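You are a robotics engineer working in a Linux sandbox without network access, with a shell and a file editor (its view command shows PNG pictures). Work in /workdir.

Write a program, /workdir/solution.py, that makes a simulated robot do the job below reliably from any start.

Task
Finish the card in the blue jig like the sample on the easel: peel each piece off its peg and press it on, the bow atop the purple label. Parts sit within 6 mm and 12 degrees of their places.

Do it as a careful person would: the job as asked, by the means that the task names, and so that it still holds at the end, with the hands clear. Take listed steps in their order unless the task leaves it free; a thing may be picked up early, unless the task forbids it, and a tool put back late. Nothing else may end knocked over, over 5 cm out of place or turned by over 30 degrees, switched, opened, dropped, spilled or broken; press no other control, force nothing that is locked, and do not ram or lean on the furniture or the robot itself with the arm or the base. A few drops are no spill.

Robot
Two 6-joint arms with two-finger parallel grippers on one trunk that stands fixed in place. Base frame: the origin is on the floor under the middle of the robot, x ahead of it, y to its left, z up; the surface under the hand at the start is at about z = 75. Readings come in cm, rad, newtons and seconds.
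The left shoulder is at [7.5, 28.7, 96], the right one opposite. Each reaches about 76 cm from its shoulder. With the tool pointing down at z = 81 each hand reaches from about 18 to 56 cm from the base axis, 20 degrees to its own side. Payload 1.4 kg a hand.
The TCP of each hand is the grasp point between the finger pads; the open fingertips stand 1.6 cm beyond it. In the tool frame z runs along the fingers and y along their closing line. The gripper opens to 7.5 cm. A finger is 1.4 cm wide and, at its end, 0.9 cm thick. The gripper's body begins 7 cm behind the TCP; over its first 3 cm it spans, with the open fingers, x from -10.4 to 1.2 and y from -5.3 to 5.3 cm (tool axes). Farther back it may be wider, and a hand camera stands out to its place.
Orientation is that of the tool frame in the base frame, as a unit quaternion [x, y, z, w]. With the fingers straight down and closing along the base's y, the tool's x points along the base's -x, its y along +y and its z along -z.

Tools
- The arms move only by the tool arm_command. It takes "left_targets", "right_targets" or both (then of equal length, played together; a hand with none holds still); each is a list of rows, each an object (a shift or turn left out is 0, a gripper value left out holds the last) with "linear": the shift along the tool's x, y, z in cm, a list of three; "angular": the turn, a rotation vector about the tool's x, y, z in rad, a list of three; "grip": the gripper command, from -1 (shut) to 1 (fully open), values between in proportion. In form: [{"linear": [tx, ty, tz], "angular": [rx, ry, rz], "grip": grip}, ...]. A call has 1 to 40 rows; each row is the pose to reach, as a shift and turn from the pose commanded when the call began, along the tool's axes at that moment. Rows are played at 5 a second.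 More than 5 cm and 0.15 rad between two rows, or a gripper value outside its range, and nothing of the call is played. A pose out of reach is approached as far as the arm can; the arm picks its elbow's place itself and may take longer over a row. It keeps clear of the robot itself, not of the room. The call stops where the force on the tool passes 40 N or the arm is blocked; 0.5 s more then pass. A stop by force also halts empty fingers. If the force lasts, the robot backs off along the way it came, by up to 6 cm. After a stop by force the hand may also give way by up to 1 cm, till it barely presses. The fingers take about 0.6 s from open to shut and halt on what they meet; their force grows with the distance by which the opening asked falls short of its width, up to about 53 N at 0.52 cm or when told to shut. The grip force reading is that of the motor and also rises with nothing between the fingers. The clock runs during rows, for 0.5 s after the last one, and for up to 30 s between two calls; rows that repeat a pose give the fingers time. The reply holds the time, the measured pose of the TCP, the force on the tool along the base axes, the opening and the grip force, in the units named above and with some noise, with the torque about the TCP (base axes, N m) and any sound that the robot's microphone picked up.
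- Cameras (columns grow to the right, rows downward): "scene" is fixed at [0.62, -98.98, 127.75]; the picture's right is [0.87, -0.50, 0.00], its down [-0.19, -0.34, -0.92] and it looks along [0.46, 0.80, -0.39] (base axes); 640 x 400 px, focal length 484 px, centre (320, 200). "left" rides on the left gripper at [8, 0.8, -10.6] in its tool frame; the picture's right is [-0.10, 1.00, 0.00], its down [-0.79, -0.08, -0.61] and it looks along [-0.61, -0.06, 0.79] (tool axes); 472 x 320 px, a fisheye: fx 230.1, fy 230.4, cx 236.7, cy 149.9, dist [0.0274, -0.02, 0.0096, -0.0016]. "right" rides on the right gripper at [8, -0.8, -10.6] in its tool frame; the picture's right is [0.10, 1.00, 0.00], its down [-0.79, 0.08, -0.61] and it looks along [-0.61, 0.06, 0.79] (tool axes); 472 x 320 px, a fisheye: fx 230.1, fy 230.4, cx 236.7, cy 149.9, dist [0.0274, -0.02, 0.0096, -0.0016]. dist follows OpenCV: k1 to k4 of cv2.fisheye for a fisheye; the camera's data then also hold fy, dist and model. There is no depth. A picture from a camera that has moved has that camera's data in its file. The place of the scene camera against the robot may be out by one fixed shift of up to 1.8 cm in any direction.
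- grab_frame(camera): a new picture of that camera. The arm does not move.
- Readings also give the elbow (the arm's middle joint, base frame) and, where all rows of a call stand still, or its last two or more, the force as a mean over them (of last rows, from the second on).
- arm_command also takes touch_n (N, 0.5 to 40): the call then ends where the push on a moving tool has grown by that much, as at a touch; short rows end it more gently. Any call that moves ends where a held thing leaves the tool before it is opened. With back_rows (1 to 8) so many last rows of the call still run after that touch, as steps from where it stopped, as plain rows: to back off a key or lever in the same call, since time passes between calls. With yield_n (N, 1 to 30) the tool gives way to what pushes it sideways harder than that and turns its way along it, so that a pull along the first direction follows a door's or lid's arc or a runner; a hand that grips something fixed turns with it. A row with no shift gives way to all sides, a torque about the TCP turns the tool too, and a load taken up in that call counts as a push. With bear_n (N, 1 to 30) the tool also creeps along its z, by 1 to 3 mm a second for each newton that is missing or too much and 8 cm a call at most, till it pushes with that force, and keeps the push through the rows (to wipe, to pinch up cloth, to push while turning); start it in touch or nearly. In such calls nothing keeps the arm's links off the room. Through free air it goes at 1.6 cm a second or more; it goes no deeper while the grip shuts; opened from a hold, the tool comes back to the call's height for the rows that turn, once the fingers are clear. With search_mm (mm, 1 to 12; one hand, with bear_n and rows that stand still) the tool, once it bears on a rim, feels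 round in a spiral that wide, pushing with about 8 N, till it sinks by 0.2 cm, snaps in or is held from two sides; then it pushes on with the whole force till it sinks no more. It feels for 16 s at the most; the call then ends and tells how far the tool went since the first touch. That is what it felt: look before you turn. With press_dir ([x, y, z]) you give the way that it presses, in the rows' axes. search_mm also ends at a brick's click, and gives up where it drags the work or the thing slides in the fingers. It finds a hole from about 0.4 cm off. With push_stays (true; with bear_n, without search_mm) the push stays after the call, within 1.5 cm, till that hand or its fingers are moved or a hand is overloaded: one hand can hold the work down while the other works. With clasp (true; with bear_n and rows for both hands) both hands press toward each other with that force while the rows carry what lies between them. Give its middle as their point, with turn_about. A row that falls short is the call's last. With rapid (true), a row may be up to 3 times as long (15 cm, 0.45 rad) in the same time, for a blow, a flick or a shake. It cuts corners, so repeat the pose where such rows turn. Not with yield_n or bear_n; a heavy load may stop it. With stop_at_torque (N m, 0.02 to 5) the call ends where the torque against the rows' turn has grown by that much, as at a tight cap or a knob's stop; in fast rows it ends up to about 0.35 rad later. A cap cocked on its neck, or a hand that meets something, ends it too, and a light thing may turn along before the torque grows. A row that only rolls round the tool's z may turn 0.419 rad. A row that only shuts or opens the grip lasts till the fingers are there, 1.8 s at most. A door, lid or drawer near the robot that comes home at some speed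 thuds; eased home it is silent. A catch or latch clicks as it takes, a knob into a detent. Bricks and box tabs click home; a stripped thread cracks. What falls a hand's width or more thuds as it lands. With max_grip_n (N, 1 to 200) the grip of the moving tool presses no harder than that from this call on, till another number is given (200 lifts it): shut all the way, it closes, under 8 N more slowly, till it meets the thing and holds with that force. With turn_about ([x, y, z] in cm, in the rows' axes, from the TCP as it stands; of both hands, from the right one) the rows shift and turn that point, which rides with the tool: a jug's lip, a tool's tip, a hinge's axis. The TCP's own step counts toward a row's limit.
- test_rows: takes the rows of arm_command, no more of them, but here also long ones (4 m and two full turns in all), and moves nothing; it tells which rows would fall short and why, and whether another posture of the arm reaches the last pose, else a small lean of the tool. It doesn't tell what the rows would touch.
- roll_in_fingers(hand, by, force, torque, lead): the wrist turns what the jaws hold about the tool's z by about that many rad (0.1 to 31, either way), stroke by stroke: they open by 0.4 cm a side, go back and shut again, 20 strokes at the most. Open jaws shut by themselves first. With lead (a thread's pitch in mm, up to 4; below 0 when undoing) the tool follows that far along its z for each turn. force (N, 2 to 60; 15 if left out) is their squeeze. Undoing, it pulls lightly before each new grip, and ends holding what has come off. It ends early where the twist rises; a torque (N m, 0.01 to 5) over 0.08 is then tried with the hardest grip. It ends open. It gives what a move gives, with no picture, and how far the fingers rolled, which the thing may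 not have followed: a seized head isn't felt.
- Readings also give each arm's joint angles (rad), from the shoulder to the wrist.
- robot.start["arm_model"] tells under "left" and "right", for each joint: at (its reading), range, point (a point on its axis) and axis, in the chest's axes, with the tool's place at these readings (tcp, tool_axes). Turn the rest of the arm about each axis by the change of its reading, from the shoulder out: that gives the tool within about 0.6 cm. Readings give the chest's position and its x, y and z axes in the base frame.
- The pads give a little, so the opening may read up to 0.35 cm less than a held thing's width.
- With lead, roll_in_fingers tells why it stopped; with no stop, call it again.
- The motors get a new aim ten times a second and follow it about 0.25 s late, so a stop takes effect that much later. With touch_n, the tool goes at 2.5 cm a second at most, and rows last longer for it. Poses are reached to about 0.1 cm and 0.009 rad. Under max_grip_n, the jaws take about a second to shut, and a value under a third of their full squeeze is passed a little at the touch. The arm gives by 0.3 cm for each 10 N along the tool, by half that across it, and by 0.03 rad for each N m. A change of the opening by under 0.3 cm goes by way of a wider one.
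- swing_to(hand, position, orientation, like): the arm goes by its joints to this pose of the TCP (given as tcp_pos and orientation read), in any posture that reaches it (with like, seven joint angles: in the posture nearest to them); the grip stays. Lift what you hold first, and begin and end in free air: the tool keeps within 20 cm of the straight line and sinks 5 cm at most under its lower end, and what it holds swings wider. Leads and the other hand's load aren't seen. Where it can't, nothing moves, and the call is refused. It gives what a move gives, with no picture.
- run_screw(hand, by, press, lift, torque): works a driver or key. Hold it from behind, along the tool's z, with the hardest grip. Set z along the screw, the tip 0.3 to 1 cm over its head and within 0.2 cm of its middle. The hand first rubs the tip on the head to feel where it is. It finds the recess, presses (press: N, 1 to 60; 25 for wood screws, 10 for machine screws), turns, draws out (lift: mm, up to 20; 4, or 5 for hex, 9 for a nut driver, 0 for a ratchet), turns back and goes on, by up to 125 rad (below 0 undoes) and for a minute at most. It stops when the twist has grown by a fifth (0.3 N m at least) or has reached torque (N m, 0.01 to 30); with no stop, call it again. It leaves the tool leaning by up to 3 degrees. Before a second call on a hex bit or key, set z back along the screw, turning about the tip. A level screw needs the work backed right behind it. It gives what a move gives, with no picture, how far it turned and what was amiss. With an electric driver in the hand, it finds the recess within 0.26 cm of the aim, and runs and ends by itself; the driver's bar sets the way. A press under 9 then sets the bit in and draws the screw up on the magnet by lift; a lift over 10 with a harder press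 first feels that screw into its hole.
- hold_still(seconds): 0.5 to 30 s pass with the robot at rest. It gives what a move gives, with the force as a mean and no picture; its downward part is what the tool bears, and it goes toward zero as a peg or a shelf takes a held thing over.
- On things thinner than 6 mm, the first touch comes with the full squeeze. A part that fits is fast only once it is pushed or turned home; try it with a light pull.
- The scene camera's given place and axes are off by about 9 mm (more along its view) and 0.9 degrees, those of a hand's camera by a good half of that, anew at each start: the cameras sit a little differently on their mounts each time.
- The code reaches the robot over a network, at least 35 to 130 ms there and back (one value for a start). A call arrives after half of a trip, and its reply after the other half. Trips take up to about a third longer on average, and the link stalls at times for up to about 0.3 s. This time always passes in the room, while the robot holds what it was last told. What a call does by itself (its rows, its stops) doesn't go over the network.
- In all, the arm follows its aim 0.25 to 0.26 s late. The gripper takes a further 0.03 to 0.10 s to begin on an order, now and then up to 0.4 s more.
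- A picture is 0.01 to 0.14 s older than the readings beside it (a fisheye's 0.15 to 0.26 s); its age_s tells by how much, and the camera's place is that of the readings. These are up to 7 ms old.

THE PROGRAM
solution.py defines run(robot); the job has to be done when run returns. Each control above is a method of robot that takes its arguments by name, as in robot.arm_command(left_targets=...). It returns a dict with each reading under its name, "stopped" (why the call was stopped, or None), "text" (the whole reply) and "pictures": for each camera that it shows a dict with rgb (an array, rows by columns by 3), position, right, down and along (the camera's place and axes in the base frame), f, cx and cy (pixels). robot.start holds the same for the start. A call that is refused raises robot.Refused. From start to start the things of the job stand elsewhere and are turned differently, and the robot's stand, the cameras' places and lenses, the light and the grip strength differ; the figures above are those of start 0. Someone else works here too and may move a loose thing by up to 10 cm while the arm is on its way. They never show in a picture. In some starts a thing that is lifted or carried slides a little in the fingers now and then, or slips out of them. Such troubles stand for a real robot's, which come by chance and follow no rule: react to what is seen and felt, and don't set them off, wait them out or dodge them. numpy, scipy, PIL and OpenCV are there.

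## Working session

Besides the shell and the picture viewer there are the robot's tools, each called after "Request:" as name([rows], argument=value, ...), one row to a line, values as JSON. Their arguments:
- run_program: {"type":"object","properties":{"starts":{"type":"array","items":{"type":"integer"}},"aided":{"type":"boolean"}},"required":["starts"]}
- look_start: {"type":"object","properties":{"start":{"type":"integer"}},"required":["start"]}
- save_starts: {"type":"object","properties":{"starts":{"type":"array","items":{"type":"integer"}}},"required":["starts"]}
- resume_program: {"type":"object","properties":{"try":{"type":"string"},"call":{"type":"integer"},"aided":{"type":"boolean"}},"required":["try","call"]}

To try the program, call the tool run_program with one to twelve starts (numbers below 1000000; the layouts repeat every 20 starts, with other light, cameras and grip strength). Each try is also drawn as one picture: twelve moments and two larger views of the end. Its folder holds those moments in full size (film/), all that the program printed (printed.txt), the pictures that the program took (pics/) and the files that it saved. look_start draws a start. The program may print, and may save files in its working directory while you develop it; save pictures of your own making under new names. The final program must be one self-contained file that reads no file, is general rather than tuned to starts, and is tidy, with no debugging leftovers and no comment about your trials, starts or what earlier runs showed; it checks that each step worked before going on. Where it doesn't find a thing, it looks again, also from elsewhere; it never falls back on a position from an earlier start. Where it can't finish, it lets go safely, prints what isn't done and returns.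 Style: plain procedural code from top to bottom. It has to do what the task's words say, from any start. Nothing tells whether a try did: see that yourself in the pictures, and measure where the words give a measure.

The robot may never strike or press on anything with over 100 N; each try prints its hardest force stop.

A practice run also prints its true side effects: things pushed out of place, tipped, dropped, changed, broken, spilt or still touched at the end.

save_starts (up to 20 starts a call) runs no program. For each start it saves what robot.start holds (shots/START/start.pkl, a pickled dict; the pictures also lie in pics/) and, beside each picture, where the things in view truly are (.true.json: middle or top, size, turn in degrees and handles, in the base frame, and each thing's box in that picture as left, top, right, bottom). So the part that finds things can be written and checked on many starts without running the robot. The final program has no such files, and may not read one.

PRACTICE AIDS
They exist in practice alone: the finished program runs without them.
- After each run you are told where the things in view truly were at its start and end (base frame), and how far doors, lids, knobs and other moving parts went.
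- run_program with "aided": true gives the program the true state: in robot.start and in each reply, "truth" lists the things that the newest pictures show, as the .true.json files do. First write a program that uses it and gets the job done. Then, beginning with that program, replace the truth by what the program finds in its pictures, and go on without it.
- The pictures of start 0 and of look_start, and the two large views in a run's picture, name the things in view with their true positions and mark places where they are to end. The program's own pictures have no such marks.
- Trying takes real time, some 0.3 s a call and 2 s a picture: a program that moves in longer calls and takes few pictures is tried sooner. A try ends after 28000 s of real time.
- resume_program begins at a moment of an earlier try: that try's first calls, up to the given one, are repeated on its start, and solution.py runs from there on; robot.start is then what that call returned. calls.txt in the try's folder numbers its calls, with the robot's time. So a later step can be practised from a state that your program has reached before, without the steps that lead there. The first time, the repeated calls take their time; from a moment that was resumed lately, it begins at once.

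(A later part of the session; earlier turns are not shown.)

```bash
cd /workdir && ls -la . src runs | head -100 && cat build.sh off.py && wc -l src/*
```

```text
.:
total 42040
drwxr-xr-x  9 agent agent     4096 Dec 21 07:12 .
drwxr-xr-x 22 root  root      4096 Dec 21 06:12 ..
drwxr-xr-x  2 agent agent     4096 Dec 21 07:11 __pycache__
-rw-r--r--  1 agent agent 28147192 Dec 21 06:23 all.pkl
-rwxr-xr-x  1 agent agent      140 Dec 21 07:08 build.sh
-rw-r--r--  1 agent agent     3712 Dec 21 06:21 dev.py
-rw-r--r--  1 agent agent      256 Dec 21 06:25 easelL.npy
-rw-r--r--  1 agent agent     1527 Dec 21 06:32 fing.py
-rw-r--r--  1 agent agent     4551 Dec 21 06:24 loc.py
-rw-r--r--  1 agent agent      579 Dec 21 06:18 mont.py
-rw-r--r--  1 agent agent      928 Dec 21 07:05 off.py
drwxr-xr-x  2 agent agent     4096 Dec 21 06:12 pics
drwxr-xr-x 28 agent agent     4096 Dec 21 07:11 runs
drwxr-xr-x 22 agent agent     4096 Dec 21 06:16 shots
-rw-r--r--  1 agent agent  9137397 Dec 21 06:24 shots.pkl
-rw-r--r--  1 agent agent    29739 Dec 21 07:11 solution.py
drwxr-xr-x  2 agent agent     4096 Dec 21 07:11 src
drwxr-xr-x  3 agent agent     4096 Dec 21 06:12 start0
-rw-r--r--  1 agent agent  5645256 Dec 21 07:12 tex.pkl
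-rw-r--r--  1 agent agent      550 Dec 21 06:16 tr.py
-rw-r--r--  1 agent agent      263 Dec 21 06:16 up.py
drwxr-xr-x  2 agent agent     4096 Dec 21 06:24 v
-rw-r--r--  1 agent agent     1999 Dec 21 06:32 vb.py

runs:
total 112
drwxr-xr-x 28 agent agent 4096 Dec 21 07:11 .
drwxr-xr-x  9 agent agent 4096 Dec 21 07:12 ..
drwxr-xr-x  3 agent agent 4096 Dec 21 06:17 002_start9
drwxr-xr-x  4 agent agent 4096 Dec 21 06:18 003_start0
drwxr-xr-x  4 agent agent 4096 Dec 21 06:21 004_start0
drwxr-xr-x  4 agent agent 4096 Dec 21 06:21 004_start18
drwxr-xr-x  4 agent agent 4096 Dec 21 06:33 005_start0
drwxr-xr-x  4 agent agent 4096 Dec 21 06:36 006_start0
drwxr-xr-x  4 agent agent 4096 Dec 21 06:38 007_start0
drwxr-xr-x  3 agent agent 4096 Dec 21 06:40 008_start0
drwxr-xr-x  4 agent agent 4096 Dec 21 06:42 009_start0
drwxr-xr-x  4 agent agent 4096 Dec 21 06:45 010_start0
drwxr-xr-x  4 agent agent 4096 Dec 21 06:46 011_start0
drwxr-xr-x  4 agent agent 4096 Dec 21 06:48 012_start0
drwxr-xr-x  4 agent agent 4096 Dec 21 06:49 013_start9
drwxr-xr-x  4 agent agent 4096 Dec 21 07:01 014_start16
drwxr-xr-x  4 agent agent 4096 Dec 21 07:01 014_start17
drwxr-xr-x  4 agent agent 4096 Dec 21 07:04 015_start0
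drwxr-xr-x  4 agent agent 4096 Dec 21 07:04 015_start12
drwxr-xr-x  4 agent agent 4096 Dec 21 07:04 015_start19
drwxr-xr-x  4 agent agent 4096 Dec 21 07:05 015_start2
drwxr-xr-x  4 agent agent 4096 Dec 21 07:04 015_start3
drwxr-xr-x  4 agent agent 4096 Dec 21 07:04 015_start5
drwxr-xr-x  4 agent agent 4096 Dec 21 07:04 015_start7
drwxr-xr-x  4 agent agent 4096 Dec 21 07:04 015_start9
drwxr-xr-x  4 agent agent 4096 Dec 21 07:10 016_start16
drwxr-xr-x  4 agent agent 4096 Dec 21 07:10 016_start2
drwxr-xr-x  4 agent agent 4096 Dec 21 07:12 017_start2

src:
total 56
drwxr-xr-x 2 agent agent 4096 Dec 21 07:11 .
drwxr-xr-x 9 agent agent 4096 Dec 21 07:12 ..
-rw-r--r-- 1 agent agent 2803 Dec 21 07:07 00_head.py
-rw-r--r-- 1 agent agent 2200 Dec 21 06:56 10_geometry.py
-rw-r--r-- 1 agent agent 5681 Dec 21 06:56 20_arm.py
-rw-r--r-- 1 agent agent 9989 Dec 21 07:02 30_camera.py
-rw-r--r-- 1 agent agent 3030 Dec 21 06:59 40_map.py
-rw-r--r-- 1 agent agent 3594 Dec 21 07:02 50_survey.py
-rw-r--r-- 1 agent agent 1248 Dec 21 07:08 collect.py
-rw-r--r-- 1 agent agent 1423 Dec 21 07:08 logbot.py
-rw-r--r-- 1 agent agent 1019 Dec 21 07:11 probe.py
#!/bin/bash
cd /workdir; cat src/[0-9]*.py $( [ -n "$1" ] && echo src/logbot.py src/$1.py ) > solution.py; python -m py_compile solution.py
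import sys,time,pickle,glob; sys.path.insert(0,'/workdir')
import dev
exec(''.join(open(f).read() for f in sorted(glob.glob('/workdir/src/[0-9]*.py'))))
np.set_printoptions(precision=2,suppress=True,linewidth=200)
NAMES={'moon':'moon sticker','label':'round label sticker','pumpkin':'pumpkin sticker','bat':'bat sticker','banner':'banner sticker','bow':'ribbon bow'}
def load(f):
    D=pickle.load(open(f,'rb'))
    w=dict(D,edges=station_edges(),load={},pieces={},at_work=set(),reading=D['start'])
    for v in D['views']:
        v['image']=v['rgb'].astype(np.float32); v['free']=v['free'].astype(np.float32)
        if 'gain' not in v: v['gain']=picture_gain(v,v['camera'])
    w['true']={}
    for n,k in NAMES.items():
        t=D['truth'][k]; p=carry(inv(D['W']),np.array([t['centre']]))[0]
        w['true'][n]=(p,np.radians(t['yaw']+90),t['tilt'])
    return w
FILES=sorted(glob.glob('/workdir/runs/01[45]_*/data.pkl'))
   53 src/00_head.py
   74 src/10_geometry.py
  133 src/20_arm.py
  197 src/30_camera.py
   66 src/40_map.py
   75 src/50_survey.py
   17 src/collect.py
   22 src/logbot.py
   18 src/probe.py
  655 total
```

```bash
cd /workdir && cat src/00_head.py src/10_geometry.py src/20_arm.py
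```

```text
"""Finish the card in the blue jig: take each piece, lay it in its place and press it on.

Lengths are in cm. The card's frame has its origin on the table under the middle of the card,
x to the card's right, y to its top and z up.
"""
import cv2
import numpy as np
from numpy.linalg import inv
from scipy.ndimage import maximum_filter1d
from scipy.optimize import least_squares, linprog
from scipy.spatial.transform import Rotation

UP = np.array([0.0, 0.0, 1.0])
HANDS = {"left": 1, "right": -1}
TABLE_Z = 75.0
SAG = 0.4

# The gripper, in the tool's axes from the fingertips; a finger's y counts outward from its pad.
TIP = 1.6
FULL_GAP = 7.5
JOINT_SPARE = np.array([0.1, 0.1, 0.0, 0.25, 0.03, 0.1, 0.06])
FINGER_OUTLINE = [(-3.59, 0, -4.5), (-2.09, 0, -2.1), (-0.4, 0, -0.05), (0.6, 0, 0), (0.6, 0.3, 0),
                  (0.88, 0.61, -3.06), (0.92, 1.96, -6.4)]
FINGER_PARTS = [FINGER_OUTLINE[1:6] + [(0.88, 0, -3.06)],
                FINGER_OUTLINE[:2] + FINGER_OUTLINE[5:] + [(-6.5, 0, -8), (0.9, 0, -8), (0.9, 2.3, -7.5)]]
FINGER_LEVELS = [(0, -0.6, 0.6, 0.7, 3, 3), (0.9, -1.2, 0.7, 0.8, 4, 2), (1.9, -2.0, 0.8, 0.9, 5, 2),
                 (3.0, -2.7, 0.9, 1.0, 3, 2), (4.5, -3.6, 0.9, 1.3, 3, 2), (6.4, -5.5, 0.9, 2.0, 3, 2)]
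BODY_EDGE = (1.2, 0, -8.2)
CAMERA_AXES = {hand: [(-0.0975 * side, 0.9952, 0), (-0.787, -0.077 * side, -0.612), (-0.609, -0.0596 * side, 0.791)]
               for hand, side in HANDS.items()}

COLOURS = {name: np.array(rgb, float) for name, rgb in {
    "card": (46, 36, 38), "jig": (92, 138, 165), "mat": (190, 151, 158), "wood": (207, 172, 127),
    "white": (240, 236, 228)}.items()}

# The station's plates: colour, colour around it, bounds (x0, x1, y0, y1), height of top and of foot.
PLATES = [("card", "jig", (-5.4, 5.4, -7.0, 7.0), 0.8, 0.8),
          ("jig", "mat", (-6.82, 6.79, -8.4, 8.4), 0.8, 0.0),
          ("wood", "mat", (10.47, 32.12, -7.86, 7.86), 0.6, 0.0),
          ("mat", "white", (-27.4, 34.65, -11.39, 12.87), 0.0, 0.0)]

PEGS = [(14.14, 3.95), (22.07, 3.95), (29.21, 3.95), (14.14, -4.47), (21.87, -4.47), (28.72, -4.47)]
PEG_RADIUS, PEG_TOP = 0.6, 2.55
# Room left for the tools behind the mat (bounds, height), and for the easel, which rises away from the jig.
KEEP_OUT = [((-1, 4, 16, 21), 9.5), ((15, 24, 19, 34), 9.0), ((33.5, 63, 19.8, 40), 2.2), ((-40, -4, 24, 50), 18.0)]
KEEP_OUT += [((-35, -7.5 - 0.6 * i, -13, 24), min(i + 1.0, 15.5)) for i in range(16)]
SLAB = (-20, 15.2, -47, 47), 85.2
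CELL, MAP_ORIGIN, MAP_SHAPE = 0.1, np.array([-45.0, -60.0]), (1100, 1200)

# Where the left hand stops to look for the station (x, y, yaw; base frame); the right one mirrors it.
FIRST_LOOKS = [[(37, 12, -0.5), (35, 26, -0.6)], [(42, 10, -1.0), (33, 30, 0.3)], [(30, 14, 0.0), (42, 32, -1.2)]]
SIGHT_LINE = np.array([-0.26, 0.0, 0.966])


# ---------------------------------------------------------------- geometry

def pose(R, p):
    R, p = np.asarray(R, float), np.asarray(p, float)
    T = np.zeros(np.broadcast_shapes(R.shape[:-2], p.shape[:-1]) + (4, 4))
    T[..., :3, :3], T[..., :3, 3], T[..., 3, 3] = R, p, 1
    return T


def turn(v):
    """Rotation matrices of rotation vectors."""
    v = np.array(v, float)
    return Rotation.from_rotvec(v.reshape(-1, 3)).as_matrix().reshape(v.shape + (3,))


def rotation_vector(R):
    return Rotation.from_matrix(np.array(R).reshape(-1, 3, 3)).as_rotvec().reshape(R.shape[:-1])


def spin(angle):
    return turn(np.multiply.outer(angle, UP))


def flat(x, y, z, yaw=0.0):
    return pose(spin(yaw), np.stack(np.broadcast_arrays(x, y, z), -1))


def heading(T):
    return np.arctan2(T[..., 1, 0], T[..., 0, 0])


def carry(T, points):
    """Points (n by 3) taken through one pose or through a stack of poses."""
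    return points @ np.swapaxes(T[..., :3, :3], -1, -2) + T[..., None, :3, 3]


def nudge(T, x):
    """T turned about its own origin by x[:3] and shifted by x[3:], in the outer axes."""
    return pose(turn(x[..., :3]) @ T[..., :3, :3], T[..., :3, 3] + x[..., 3:])


def difference(A, B):
    """The nudge that takes B to A."""
    R = A[..., :3, :3] @ np.swapaxes(B[..., :3, :3], -1, -2)
    return np.concatenate([rotation_vector(R), A[..., :3, 3] - B[..., :3, 3]], -1)


def raised(T, height):
    return flat(0, 0, height) @ T


def pointing_down(yaw, lean=0.0):
    """Tool axes with the camera behind the fingers, as seen along yaw, and the tips leaning ahead."""
    return spin(yaw) @ np.diag([-1.0, 1, -1]) @ turn(np.multiply.outer(lean, [0, -1.0, 0]))


def box(x0, x1, y0, y1):
    return np.array([[x0, y0], [x1, y0], [x1, y1], [x0, y1]], float)


def oval(x, y, rx, ry):
    a = np.linspace(0, 2 * np.pi, 48, endpoint=False)
    return np.c_[x + rx * np.cos(a), y + ry * np.sin(a)]


def lattice(xs, ys, z=0.0):
    return np.stack(np.broadcast_arrays(*np.meshgrid(xs, ys), z), -1).astype(float)


def soft(error, scale):
    """Residuals whose squares let outliers count for little."""
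    return np.sign(error) * np.sqrt(np.log1p((error / scale) ** 2))


# ---------------------------------------------------------------- the arms
# Poses are those of the fingertips in the card's frame unless a name says otherwise.

def read_tips(w, hand, q):
    """Where the motors put the fingertips (base frame), and the Jacobian there."""
    model = w["start"]["arm_model"][hand]
    T, joints = pose(np.array(w["start"]["chest axes"]).T, w["start"]["chest position"]), []
    for i, (axis, point, at) in enumerate(zip(np.array(model["axis"]), np.array(model["point"]), model["at"])):
        R = turn(np.multiply.outer(q[..., i] - at, axis))
        T = T @ pose(R, point - R @ point)
        joints.append((T[..., :3, :3] @ axis, T[..., :3, :3] @ point + T[..., :3, 3]))
    T = T @ pose(np.array(model["tool_axes"]).T, model["tcp"]) @ flat(0, 0, TIP)
    return T, np.stack([np.concatenate([a, np.cross(a, T[..., :3, 3] - p)], -1) for a, p in joints], -1)


def error_modes(T, J):
    """How likely offsets of the joints, of the tool and of the station shift the fingertips."""
    H = np.zeros(J.shape[:-1] + (16,))
    H[..., :7] = 0.035 * J
    H[..., :3, 7:10], H[..., 3:, 10:13] = 0.01 * T[..., :3, :3], 0.2 * T[..., :3, :3]
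    H[..., 3:, 13:] = np.eye(3)
    return H


def true_tips(w, hand, q):
    """Where the fingertips really are, by what the hand's camera has shown so far."""
    fit = w["fit"][hand]
    T, J = read_tips(w, hand, q)
    nearby = np.exp(-((q - fit["q"]) ** 2).sum(-1) / 0.5)[..., None]
    return inv(w["station"]) @ nudge(T, error_modes(T, J) @ fit["offsets"] + nearby * fit["rest"]), J


def blank_fit():
    return {"A": np.eye(16), "b": np.zeros(16), "offsets": np.zeros(16), "q": 0.0, "rest": np.zeros(6), "views": 0}


def learn_tips(w, hand, q, seen):
    fit = w["fit"][hand]
    T, J = read_tips(w, hand, q)
    H, error = error_modes(T, J), difference(w["station"] @ seen, T)
    weight = np.repeat([0.006, 0.15], 3) ** -2
    fit["A"] += H.T @ (weight[:, None] * H)
    fit["b"] += H.T @ (weight * error)
    offsets = np.linalg.solve(fit["A"], fit["b"])
    fit.update(offsets=offsets, q=q, rest=error - H @ offsets, views=fit["views"] + 1)


def joints_for(w, hand, goal):
    """Joint angles for the poses, and how far they stay inside the joints' ranges (below 0: out of reach)."""
    model = w["start"]["arm_model"][hand]
    low, high = np.array(model["range"]).T
    q = np.zeros(goal.shape[:-2] + (7,)) + model["at"]
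    weight = np.repeat([20.0, 1.0], 3)
    for _ in range(14):
        T, J = true_tips(w, hand, q)
        error = (weight * difference(w["station"] @ goal, w["station"] @ T))[..., None]
        Jt = np.swapaxes(J, -1, -2) * weight
        step = np.linalg.solve(Jt @ np.swapaxes(Jt, -1, -2) + np.eye(7), Jt @ error)[..., 0]
        q = q + np.clip(step, -0.6, 0.6)
        q[..., :6] = np.clip(q[..., :6], low[:6], high[:6])
        q[..., 6] = (q[..., 6] + np.pi) % (2 * np.pi) - np.pi
    room = np.minimum(q - low, high - q) - JOINT_SPARE
    return q, np.where(np.abs(error).max((-1, -2)) < 0.1, room[..., high > low].min(-1), -1.0)


def joints(w, hand):
    return np.array(w["reading"][hand + "_joint angles"])


def tips(w, hand):
    return true_tips(w, hand, joints(w, hand))[0]


def gap(w, hand):
    return w["reading"][hand + "_finger_gap"]


def command(w, hand, rows, **options):
    """Play the rows; gives the reason for a stop, or None."""
    w["reading"] = w["robot"].arm_command(**{hand + "_targets": rows}, **options)
    return w["reading"]["stopped"]


def follow(w, hand, path, step, **options):
    """Go through the poses in rows of at most step cm."""
    tcp = flat(0, 0, -TIP)
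    last, fine = tips(w, hand) @ tcp, []
    for T in path @ tcp:
        move = difference(T, last)
        count = int(max(np.linalg.norm(move[3:]) / step, np.linalg.norm(move[:3]) / 0.13)) + 1
        fine += [nudge(last, move * (i + 1) / count) for i in range(count)]
        last = T
    origin = tips(w, hand) @ tcp
    while fine:
        local = inv(origin) @ np.array(fine[:38])
        count = int(np.argmax(np.r_[np.abs(heading(local)) > 2.6, True]))
        rows = [{"linear": T[:3, 3].tolist(), "angular": rotation_vector(T[:3, :3]).tolist()} for T in local[:count]]
        origin, fine = fine[count - 1], fine[count:]
        stopped = command(w, hand, rows + rows[-1:], **options)
        if stopped:
            return stopped
    return None


def glide(w, hand, goal, step=1.5, **options):
    return follow(w, hand, goal[None], step, **options)


def travel(w, hand, goal):
    """Go to a pose by a way that the wrist can turn and that passes over everything. True when there."""
    for _ in range(3):
        here, q = tips(w, hand), joints(w, hand)
        there = joints_for(w, hand, goal)[0]
        move = goal[:3, 3] - here[:3, 3]
        share = np.linspace(0, 1, int(max(np.linalg.norm(move) / 2.8, np.abs(there - q).max() / 0.1)) + 2)[:, None]
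        path = true_tips(w, hand, q + share * (there - q))[0]
        path[:, :3, 3] = here[:3, 3] + share * move
        path[-1] = goal
        if len(path) > 2:
            lift = np.maximum(0, 1.2 - headroom(w, path, hand))
            path[:, 2, 3] += maximum_filter1d(lift, 3)
        stopped = follow(w, hand, np.concatenate([path[1:] if path[0, 2, 3] < here[2, 3] + 0.1 else path,
                                                  goal[None]]), 4.0)
        miss = difference(goal, tips(w, hand))
        if not stopped and np.linalg.norm(miss[3:]) < 1.2 and np.linalg.norm(miss[:3]) < 0.08:
            return True
    return False


def set_gap(w, hand, width, force=200):
    command(w, hand, [{"grip": float(np.clip(2 * width / FULL_GAP - 1, -1, 1))}] * 2, max_grip_n=force)
```

```bash
cd /workdir && cat src/30_camera.py src/40_map.py src/50_survey.py
```

```text
# ---------------------------------------------------------------- the hand cameras

def project(view, camera, points):
    """Pixels of points, by the fisheye model."""
    X = (points - camera[:3, 3]) @ camera[:3, :3]
    radius = np.hypot(X[..., 0], X[..., 1]) + 1e-9
    angle = np.arctan2(radius, X[..., 2])
    scale = angle * np.polyval([*view["dist"][::-1], 1], angle ** 2) / radius
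    return np.stack([view["cx"] + view["f"] * scale * X[..., 0], view["cy"] + view["fy"] * scale * X[..., 1]], -1)


def sample(image, pixels):
    return cv2.remap(image, pixels.astype(np.float32), None, cv2.INTER_LINEAR)


def as_view(w, hand, reply):
    picture = reply["pictures"][hand]
    return dict(picture, hand=hand, q=joints(w, hand), gap=gap(w, hand), image=picture["rgb"].astype(np.float32))


def snap(w, hand):
    return as_view(w, hand, w["robot"].grab_frame(camera=hand))


def free_pixels(view, mount):
    """1 where the picture shows the room, 0 on the gripper and outside the lens."""
    rows, columns = np.indices(view["image"].shape[:2])
    free = (np.hypot(columns - view["cx"], rows - view["cy"]) < 240).astype(np.float32)
    for side in (-1, 1):
        for part in FINGER_PARTS:
            outline = project(view, mount, (np.array(part) + [0, view["gap"] / 2, 0]) * [1, side, 1])
            cv2.fillConvexPoly(free, cv2.convexHull(outline.round().astype(np.int32)), 0)
    free[int(project(view, mount, np.array(BODY_EDGE))[1]):] = 0
    return cv2.erode(free, np.ones((3, 3)), borderValue=0)


def edge_profiles(view, camera, points, along, reach):
    """Pixel lines across the model's edges, in half-pixel steps, with their directions."""
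    pixels = project(view, camera, points)
    tangent = project(view, camera, points + 0.02 * along) - pixels
    normal = tangent[:, ::-1] * [-1, 1] / np.linalg.norm(tangent, axis=1)[:, None]
    steps = np.arange(-reach - 3, reach + 3.1, 0.5)
    return pixels[:, None] + steps[:, None] * normal[:, None], normal, np.exp(-0.5 * (steps[6:-6] / reach) ** 2)


def edge_pixels(image, lines, normal, best):
    """The place of the colour step, to a fraction of a pixel, in the best window of each line."""
    window = lines[np.arange(len(lines))[:, None], best[:, None] + np.arange(13)]
    colours = sample(image, window)
    rise = colours[:, -1:] - colours[:, :1]
    share = ((colours - colours[:, :1]) * rise).sum(-1) / ((rise ** 2).sum(-1) + 1e-6)
    return window[:, 0] + 0.5 * (12.5 - np.clip(share, 0, 1).sum(1))[:, None] * normal


def fit_edges(view, prior, spread, reaches, find_edges):
    """The camera pose near the prior that lays a model on its edges, and how many of them then agree."""
    x, agree = np.zeros(6), 0
    for reach in reaches:
        points, pixels, normal = find_edges(nudge(prior, x), reach)

        def miss(x):
            return ((project(view, nudge(prior, x), points) - pixels) * normal).sum(1)

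        x = least_squares(lambda x: np.r_[soft(miss(x), reach / 5), x / np.repeat(spread, 3)], x, max_nfev=8).x
        agree = int((np.abs(miss(x)) < 0.8).sum())
    return nudge(prior, x), agree


def calibrate_mount(w, hand, views):
    """The camera's true pose on the hand, from the dark fingers' outline against the brightest background."""
    view = views[0]
    read = pose(np.array([view["right"], view["down"], view["along"]]).T, view["position"])
    prior = inv(read_tips(w, hand, view["q"])[0]) @ read
    prior[:3, :3] = turn(rotation_vector(np.array(CAMERA_AXES[hand]).T))
    image = np.max([v["image"] for v in views], 0)
    grey = image.mean(2) * 200 / np.percentile(image.mean(2), 85)
    points, along = [], []
    for side in (-1, 1):
        corners = (np.array(FINGER_OUTLINE) + [0, view["gap"] / 2, 0]) * [1, side, 1]
        for a, b in zip(corners, corners[1:]):
            count = int(np.clip(6 * np.linalg.norm(b - a), 2, 11))
            points += [a + (b - a) * (i + 0.5) / count for i in range(count)]
            along += [side * (a - b)] * count
    points, along = np.array(points), np.array(along)

    def find_edges(camera, reach):
        lines, normal, near = edge_profiles(view, camera, points, along, reach)
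        g = sample(grey, lines)
        score = (g[:, 8:-4] - g[:, 4:-8]) * (g[:, :-12] < 105) * (g[:, 12:] > g[:, :-12] + 45) * near
        good = score.max(1) > 10
        return points[good], edge_pixels(image, lines, normal, score.argmax(1))[good], normal[good]

    w["mount"][hand], agree = fit_edges(view, prior, (0.004, 0.2), (18, 12, 7, 4, 3), find_edges)
    return agree > 0.5 * len(points)


def tint(colour):
    """Two hue values and, weighted less, the brightness."""
    log = np.log(np.asarray(colour, np.float32) + 15)
    return np.stack([log[..., 0] - log[..., 1], log[..., 2] - log[..., 1], 0.3 * log.mean(-1)], -1)


def station_edges():
    """Points along the edges of plates and peg tops: x, y, top, foot, outward x and y, colours in and out."""
    edges = []
    for inner, outer, bounds, top, foot in PLATES:
        corners = box(*bounds)
        for a, b in zip(corners, np.roll(corners, -1, 0)):
            length = np.linalg.norm(b - a)
            edges += [[*(a + (b - a) * s / length), top, foot, *((b - a)[::-1] * [1, -1] / length),
                       *COLOURS[inner], *COLOURS[outer]] for s in np.arange(0.3, length - 0.2, 0.5)]
    edges += [[*(peg + PEG_RADIUS * out), PEG_TOP, PEG_TOP, *out, *COLOURS["white"], *COLOURS["wood"]]
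              for peg in PEGS for out in oval(0, 0, 1, 1)[::4]]
    return np.array(edges)


def locate_camera(w, view, prior, spread, reaches):
    """The camera's pose in the card's frame, from the station's edges."""
    tints, edges = tint(cv2.GaussianBlur(view["image"], (0, 0), 0.7)), w["edges"]
    inner, outer = (tint(np.minimum(view["gain"] * edges[:, None, i:i + 3], 255)) for i in (6, 9))
    change, outward = outer - inner, np.c_[edges[:, 4:6], np.zeros(len(edges))]

    def find_edges(camera, reach):
        points = edges[:, :3].copy()
        facing = ((camera[:3, 3] - points) * outward).sum(1) > 0
        points[facing, 2] = edges[facing, 3]
        lines, normal, near = edge_profiles(view, camera, points, np.cross(UP, outward), reach)
        t, free = sample(tints, lines), sample(view["free"], lines) > 0.99
        jump = t[:, 12:] - t[:, :-12]
        alike = (jump * change).sum(-1) > 0.75 * np.linalg.norm(jump, axis=-1) * np.linalg.norm(change, axis=-1)
        level = (t * change).sum(-1) / ((change ** 2).sum(-1) + 1e-4)
        inside = np.exp(-((t[:, :-12] - inner) ** 2).sum(-1) / 0.18)
        score = (level[:, 8:-4] - level[:, 4:-8]) * alike * inside * free[:, 12:] * free[:, :-12] * near
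        good = score.max(1) > 0.1
        return points[good], edge_pixels(view["image"], lines, normal, score.argmax(1))[good], normal[good]

    return fit_edges(view, prior, spread, reaches, find_edges)


def picture_gain(view, camera):
    """Brightness and colour cast of a picture, from the jig, the board and the mat."""
    points = lattice(np.arange(-12, 34.5, 0.4), np.arange(-11, 12.5, 0.4), 0.5)
    pixels = project(view, camera, points)
    colours, open_ = sample(view["image"], pixels), sample(view["free"], pixels) > 0.99
    ratios = [np.ones((20, 3))]
    for name, _, (x0, x1, y0, y1), _, _ in PLATES[1:]:
        within = (x0 < points[..., 0]) & (points[..., 0] < x1) & (y0 < points[..., 1]) & (points[..., 1] < y1)
        alike = np.linalg.norm((tint(colours) - tint(COLOURS[name]))[..., :2], axis=-1) < 0.15
        ratios.append(colours[open_ & within & alike] / COLOURS[name])
    ratios = np.concatenate(ratios)
    return np.median(ratios / ratios.mean(1)[:, None], 0) * np.percentile(ratios.mean(1), 60)


def place_view(w, view):
    """Find where a picture was taken from, and learn from it how the arm's readings err."""
    hand, mount = view["hand"], w["mount"][view["hand"]]
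    prior = true_tips(w, hand, view["q"])[0]
    view["free"] = free_pixels(view, mount)
    view["gain"] = picture_gain(view, prior @ mount)
    if w["fit"][hand]["views"]:
        camera, view["agree"] = locate_camera(w, view, prior @ mount, (0.012, 0.2), (12, 7, 4, 3))
    else:
        guesses = [nudge(prior, np.array([a, b, 0, 0, 0, 0])) for a in (-0.06, 0, 0.06) for b in (-0.06, 0, 0.06)]
        camera, view["agree"] = max((locate_camera(w, view, g @ mount, (0.05, 1.0), (24, 16, 10, 6, 4, 3))
                                     for g in guesses), key=lambda found: found[1])
    if view["agree"] >= (25 if w["fit"][hand]["views"] else 100):
        learn_tips(w, hand, view["q"], camera @ inv(mount))
    view["tips"] = true_tips(w, hand, view["q"])[0]
    view["camera"] = view["tips"] @ mount
    return view


def look(w, hand):
    return place_view(w, snap(w, hand))


def guess_station(w, view):
    """Roughly where the jig and the board lie (base frame), by their colours, and how well they match."""
    mount, cell = w["mount"][view["hand"]], 0.5
    ground = lattice(np.arange(-30, 110, cell), np.arange(-80, 80, cell), TABLE_Z)
    pixels = project(view, read_tips(w, view["hand"], view["q"])[0] @ mount, ground)
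    tints, free = tint(sample(view["image"], pixels)), sample(free_pixels(view, mount), pixels)
    masks = {p[0]: np.exp(-((tints - tint(COLOURS[p[0]])) ** 2).sum(-1) / 0.04) * free for p in PLATES}
    best = (0.0, None)
    for yaw in np.radians(np.arange(-180, 180, 6)):
        plan = np.full((145, 145), -1, np.int16)
        for index in reversed(range(len(PLATES))):
            corners = box(*PLATES[index][2]) @ spin(yaw)[:2, :2].T
            cv2.fillConvexPoly(plan, (corners / cell + 72).round().astype(np.int32), index)
        score = sum(cv2.matchTemplate(masks[p[0]], np.float32(plan == i), cv2.TM_CCORR) / np.sqrt((plan == i).sum())
                    for i, p in enumerate(PLATES))
        _, value, _, (column, row) = cv2.minMaxLoc(score)
        if value > best[0]:
            best = (value, flat(*ground[row + 72, column + 72], yaw))
    return best


# ---------------------------------------------------------------- what is in the way

def paint(heights, outline, level):
    """Raise the height map to a level within an outline."""
    corners = ((outline[:, :2] - MAP_ORIGIN) / CELL).round().astype(np.int32)
    inside = cv2.fillPoly(np.zeros(MAP_SHAPE, np.uint8), [corners], 1) > 0
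    heights[inside] = np.maximum(heights[inside], level)


def height_at(heights, points):
    cells = np.clip((points[..., :2] - MAP_ORIGIN) / CELL + 0.5, 0, np.array(MAP_SHAPE[::-1]) - 1).astype(int)
    return heights[cells[..., 1], cells[..., 0]]


def draw_maps(w):
    """Heights of what a piece can lie on (ground), and of all that the hand must keep off (fixed)."""
    w["ground"] = np.zeros(MAP_SHAPE, np.float32)
    for _, _, bounds, top, _ in PLATES:
        paint(w["ground"], box(*bounds), top)
    for x, y in PEGS:
        paint(w["ground"], oval(x, y, PEG_RADIUS, PEG_RADIUS), PEG_TOP)
    w["fixed"] = w["ground"].copy()
    for bounds, top in KEEP_OUT:
        paint(w["fixed"], box(*bounds), top)
    paint(w["fixed"], carry(inv(w["station"]), np.c_[box(*SLAB[0]), np.zeros(4)]), SLAB[1] - w["station"][2, 3])


def widened(heights, margin):
    size = 2 * round(margin / CELL) + 1
    return cv2.dilate(heights, cv2.getStructuringElement(cv2.MORPH_ELLIPSE, (size, size)))


def body_points():
    parts = [lattice(np.linspace(-10.4, 1.2, 7), np.linspace(-5.3, 5.3, 7), -8.6),
             lattice([-10.4, -4.6, 1.2], [-5.3, 0, 5.3], -11.6), lattice([-9, 0], [-4, 4], -20),
             lattice([6.3, 9.7], [-2.2, 2.2], -10.6)]
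    return np.concatenate([part.reshape(-1, 3) for part in parts])


def finger_points(opening):
    """Points of both fingers' skins, the tips' first, for one opening or an array of openings."""
    levels = [lattice(np.linspace(back, front, count), np.linspace(0, thick, rows), -up).reshape(-1, 3)
              for up, back, front, thick, count, rows in FINGER_LEVELS]
    points = np.concatenate(levels)[:, None] + np.multiply.outer(opening, [0, 0.5, 0])[..., None, None, :]
    return (points * [[1, 1, 1], [1, -1, 1]]).reshape(np.shape(opening) + (-1, 3))


def clearance(heights, poses, points):
    """How far each point of the hand is above the height map, at each pose."""
    placed = carry(poses, points)
    return placed[..., 2] - height_at(heights, placed)


def headroom(w, poses, hand):
    """The least height of the hand, and of what it holds, above anything within a margin."""
    points = [body_points(), finger_points(gap(w, hand)), w["load"].get(hand, np.zeros((0, 3)))]
    return clearance(w["wide"], poses, np.concatenate(points)).min(-1)


def in_sight(w, eyes, points):
    """Whether the robot's slab leaves the lines from eyes to points free."""
    eyes, points = (p @ w["station"][:3, :3].T + w["station"][:3, 3] for p in (eyes, points))
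    share = np.clip((eyes[..., 2] - SLAB[1]) / (eyes[..., 2] - points[..., 2]), 0, 1)
    return eyes[..., 0] + share * (points[..., 0] - eyes[..., 0]) > SLAB[0][1] + 0.4


# ---------------------------------------------------------------- looking round

def park_pose(w, hand):
    return inv(w["station"]) @ pose(pointing_down(0.0), [33, 30 * HANDS[hand], TABLE_Z + 21])


def take_turn(w, hand):
    """Clear the other hand away before this one works."""
    for other in HANDS:
        if other != hand and other in w["at_work"]:
            travel(w, other, park_pose(w, other))
    w["at_work"] = {hand}


def look_at(w, point, distance, hands=tuple(HANDS), bearing=None):
    """Look at a point from the best viewpoint of the hands, or from near a given bearing. Gives the view."""
    yaw, lean = (a.ravel() for a in np.meshgrid(np.radians(np.arange(0, 360, 15)), np.radians([-30, -15, 0, 15, 30])))
    R, options = pointing_down(yaw, lean), []
    for hand in hands:
        eye = point - distance * R @ SIGHT_LINE
        poses = pose(R, eye - R @ w["mount"][hand][:3, 3])
        q, room = joints_for(w, hand, poses)
        cost = 3 * np.abs(lean + 0.15) + 4 * np.maximum(0, 0.2 - room) + 0.25 * np.abs(q[:, 6] - joints(w, hand)[6])
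        cost += 0.5 * (hand not in w["at_work"]) + (0 if bearing is None else 1.5 * (1 - np.cos(yaw - bearing)))
        cost += 10 * ~in_sight(w, eye, point - [0, 1.0, 0])
        cost[(room < 0) | (headroom(w, poses, hand) < 1.0)] = np.inf
        options.append((cost.min(), hand, poses[cost.argmin()]))
    cost, hand, goal = min(options, key=lambda option: option[0])
    if cost == np.inf:
        return None
    take_turn(w, hand)
    travel(w, hand, goal)
    return look(w, hand)


def fitted_station(w, views):
    """The card's frame in the base frame, such that the fingertips were where the motors read them."""
    read = np.array([read_tips(w, v["hand"], v["q"])[0][:3, 3] for v in views])
    seen = np.array([v["tips"][:3, 3] for v in views])
    a, b = ((p - p.mean(0)) @ [1, 1j, 0] for p in (read, seen))
    yaw = np.angle((a * b.conj()).sum() + np.exp(1j * heading(w["station"])))
    return flat(*(read.mean(0) - spin(yaw) @ seen.mean(0) - SAG * UP), yaw)


def find_station(w):
    """Calibrate both cameras and find the card's frame. Gives the pictures taken, or None."""
    views = [as_view(w, hand, w["start"]) for hand in HANDS]
    for stops in FIRST_LOOKS:
        for hand, side in HANDS.items():
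            for x, y, yaw in stops:
                glide(w, hand, pose(pointing_down(side * yaw), [x, side * y, TABLE_Z + 21]), 4.0)
                views.append(snap(w, hand))
        if not all([calibrate_mount(w, hand, [v for v in views if v["hand"] == hand]) for hand in HANDS]):
            continue
        guesses = [guess_station(w, view) for view in views]
        order = np.argsort([-guess[0] for guess in guesses])
        w["station"], first = guesses[order[0]][1], views[order[0]]
        if place_view(w, first)["agree"] >= 200:
            for _ in range(2):
                w["station"] = fitted_station(w, [v for v in views if v.get("agree", 0) >= 100])
                w["fit"] = {hand: blank_fit() for hand in HANDS}
                for index in order:
                    place_view(w, views[index])
            if all(w["fit"][hand]["views"] for hand in HANDS):
                return views
        w["station"], w["fit"] = np.eye(4), {hand: blank_fit() for hand in HANDS}
    return None


def new_world(robot):
    return {"robot": robot, "start": robot.start, "reading": robot.start, "station": np.eye(4), "mount": {},
            "edges": station_edges(), "fit": {hand: blank_fit() for hand in HANDS},
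            "load": {}, "at_work": set(HANDS), "pieces": {}}
```

```bash
cd /workdir && cat src/logbot.py src/collect.py src/probe.py; cat /tmp/a.py; nproc; free -g
```

```text
import pickle, sys, time
NAMES={'moon':'moon sticker','label':'round label sticker','pumpkin':'pumpkin sticker','bat':'bat sticker','banner':'banner sticker','bow':'ribbon bow'}
np.set_printoptions(precision=2,suppress=True,linewidth=220)
def say(*a):
    with open('log.txt','a') as f: print(*a,file=f)
class LogBot:
    def __init__(s,robot):
        s.r=robot; s.truth={}; s.n=0; s.upd(robot.start); s.w=None
    def upd(s,r):
        for t in r.get('truth') or []: s.truth[t['name']]=t
    def __getattr__(s,k): return getattr(s.r,k)
    def grab_frame(s,**k):
        r=s.r.grab_frame(**k); s.n+=1; s.upd(r); return r
    def hold_still(s,**k):
        r=s.r.hold_still(**k); s.n+=1; return r
    def arm_command(s,**k):
        r=s.r.arm_command(**k); s.n+=1; s.upd(r); h='left' if 'left_targets' in k else 'right'; rows=k[h+'_targets']
        extra=[l for l in r['text'].split('\n') if l and not l.startswith(('left_','right_','t:','chest','left joints','right joints','truth'))]
        q=np.array(r[h+'_joint angles']); T=true_tips(s.w,h,q)[0] if s.w else np.eye(4)
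        say('    #%d'%s.n,r['t'],h[0],'n%d'%len(rows),np.array(rows[-1].get('linear',[])),{a:b for a,b in k.items() if 'targets' not in a} or '','->',T[:3,3],'q',q[[0,1,3,4,5,6]],'F',r.get(h+'_mean force',r[h+'_contact_force']),'gap',r[h+'_finger_gap'],r[h+'_gripper_force'],r['stopped'] or '',str(extra)[:300] if extra else '')
        return r
def run(robot):
    np.set_printoptions(precision=2,suppress=True,linewidth=200)
    bot=LogBot(robot); w=new_world(bot); bot.w=w; truth=bot.truth
    views=find_station(w); c=np.array(truth['bare black card']['centre']); W=flat(c[0],c[1],75,-np.pi/2)
    say('station',w['station'][:3,3]-W[:3,3],np.degrees(heading(w['station'])),[v['agree'] for v in views])
    draw_maps(w); w['wide']=widened(w['fixed'],.8); w['at_work']=set()
    for v in views: v['tag']='first'
    def go(tag,p,d,**k):
        v=look_at(w,np.array(p,float),d,**k)
        if v is None: say(tag,'no view'); return
        v['tag']=tag; v['truth']=dict(truth); views.append(v); say(tag,v['hand'],v['agree'],v['gain'],v['tips'][:3,3],w['fit'][v['hand']]['rest']*[57,57,57,1,1,1])
    for p in [(4,-4,0),(8,8,0),(20,-6,0),(20,9,0),(33,-6,0),(33,9,0)]: go('survey',p,25)
    for n in sorted(NAMES,key=lambda n:truth[NAMES[n]]['centre'][1]):
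        p=carry(inv(W),np.array([truth[NAMES[n]]['centre']]))[0]
        go(n,p,17.5)
    for v in views: del v['image']; v['free']=v['free'].astype(np.uint8)
    pickle.dump(dict(views=views,truth=truth,W=W,**{k:w[k] for k in ('station','mount','fit')},start={k:v for k,v in robot.start.items() if k!='pictures'}),open('data.pkl','wb'))
import re
def run(robot):
    w=new_world(robot); h='right'
    glide(w,h,pose(pointing_down(0.6),[34,-12,92]),4.)
    r=w['reading']; T0=pose(Rotation.from_quat(r[h+'_orientation']).as_matrix(),r[h+'_tcp_pos'])
    first=True
    for y in (-6,-22):
      for z in (75,80.5,87):
        o=''
        for yaw,lean,side in [(0,0,0),(45,0,0),(90,0,0),(135,0,0),(-45,0,0),(0,-25,0),(0,20,0),(45,0,-25),(90,0,-25),(-45,0,-25)]:
            R=turn([0,np.radians(-side),0])@pointing_down(np.radians(yaw),np.radians(lean))
            xs=np.r_[36,np.arange(31,12,-.5)]
            L=inv(T0)@pose(R,np.c_[xs,0*xs+y,0*xs+z])@flat(0,0,-TIP)
            t=robot.test_rows(right_targets=[{'linear':T[:3,3].tolist(),'angular':rotation_vector(T[:3,:3]).tolist()} for T in L])
            if first: say({k:v for k,v in t.items()}); first=False
            m=re.search(r'row (\d+): ([^;)]*)',t['text'])
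            o+=' | %d,%d,%d: '%(yaw,lean,side)+('%.1f %s'%(xs[int(m.group(1))-1],m.group(2)[-9:]) if m else 'ok')
        say(y,z,o)
exec(open('/workdir/off.py').read())
X=pickle.load(open('tex.pkl','rb'))
def art(n,cx,cy,x0,x1,y0,y1,cell,sign):
    g=lattice(np.arange(x0,x1+1e-6,cell),np.arange(y1,y0-1e-6,-cell))
    px=np.stack([139.5+(g[...,0]+cx)/.025,139.5-(g[...,1]+cy)/.025],-1)
    v=sign*sample(cv2.GaussianBlur(X[n][...,1],(0,0),.6),px); lo,hi=np.percentile(v,15),np.percentile(v,98)
    k=np.clip(((v-lo)/(hi-lo)*4).astype(int),0,3)
    return ['"'+''.join(' .+#'[i] for i in r)+'",' for r in k]
print('\n'.join(art('label',9/106.7,-13/106.7,-1.,1.,-1.4,.2,.08,1)))
print('\n'.join(art('banner',-8/106.7,-7/106.7,-1.8,1.8,-.3,.3,.06,-1)))
for n,pts in dict(label=[(0,.8)],moon=[(0,0)],pumpkin=[(0,-1.6),(-1.4,-1.6),(0,.3),(-1.1,.3),(0,1.6),(-.6,1.6),(1.38,-.25)],bat=[(1.3,0),(-1.3,0),(0,-.6)],banner=[(0,.5),(0,-.05)],bow=[(1.2,.4),(0,.3),(-1,-.5)]).items():
    print(n,[cv2.GaussianBlur(X[n],(0,0),5)[int(140-y/.025),int(140+x/.025)].astype(int).tolist() for x,y in pts])
2
               total        used        free      shared  buff/cache   available
Mem:               3           0           3           0           0           3
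Swap:              0           0           0
```

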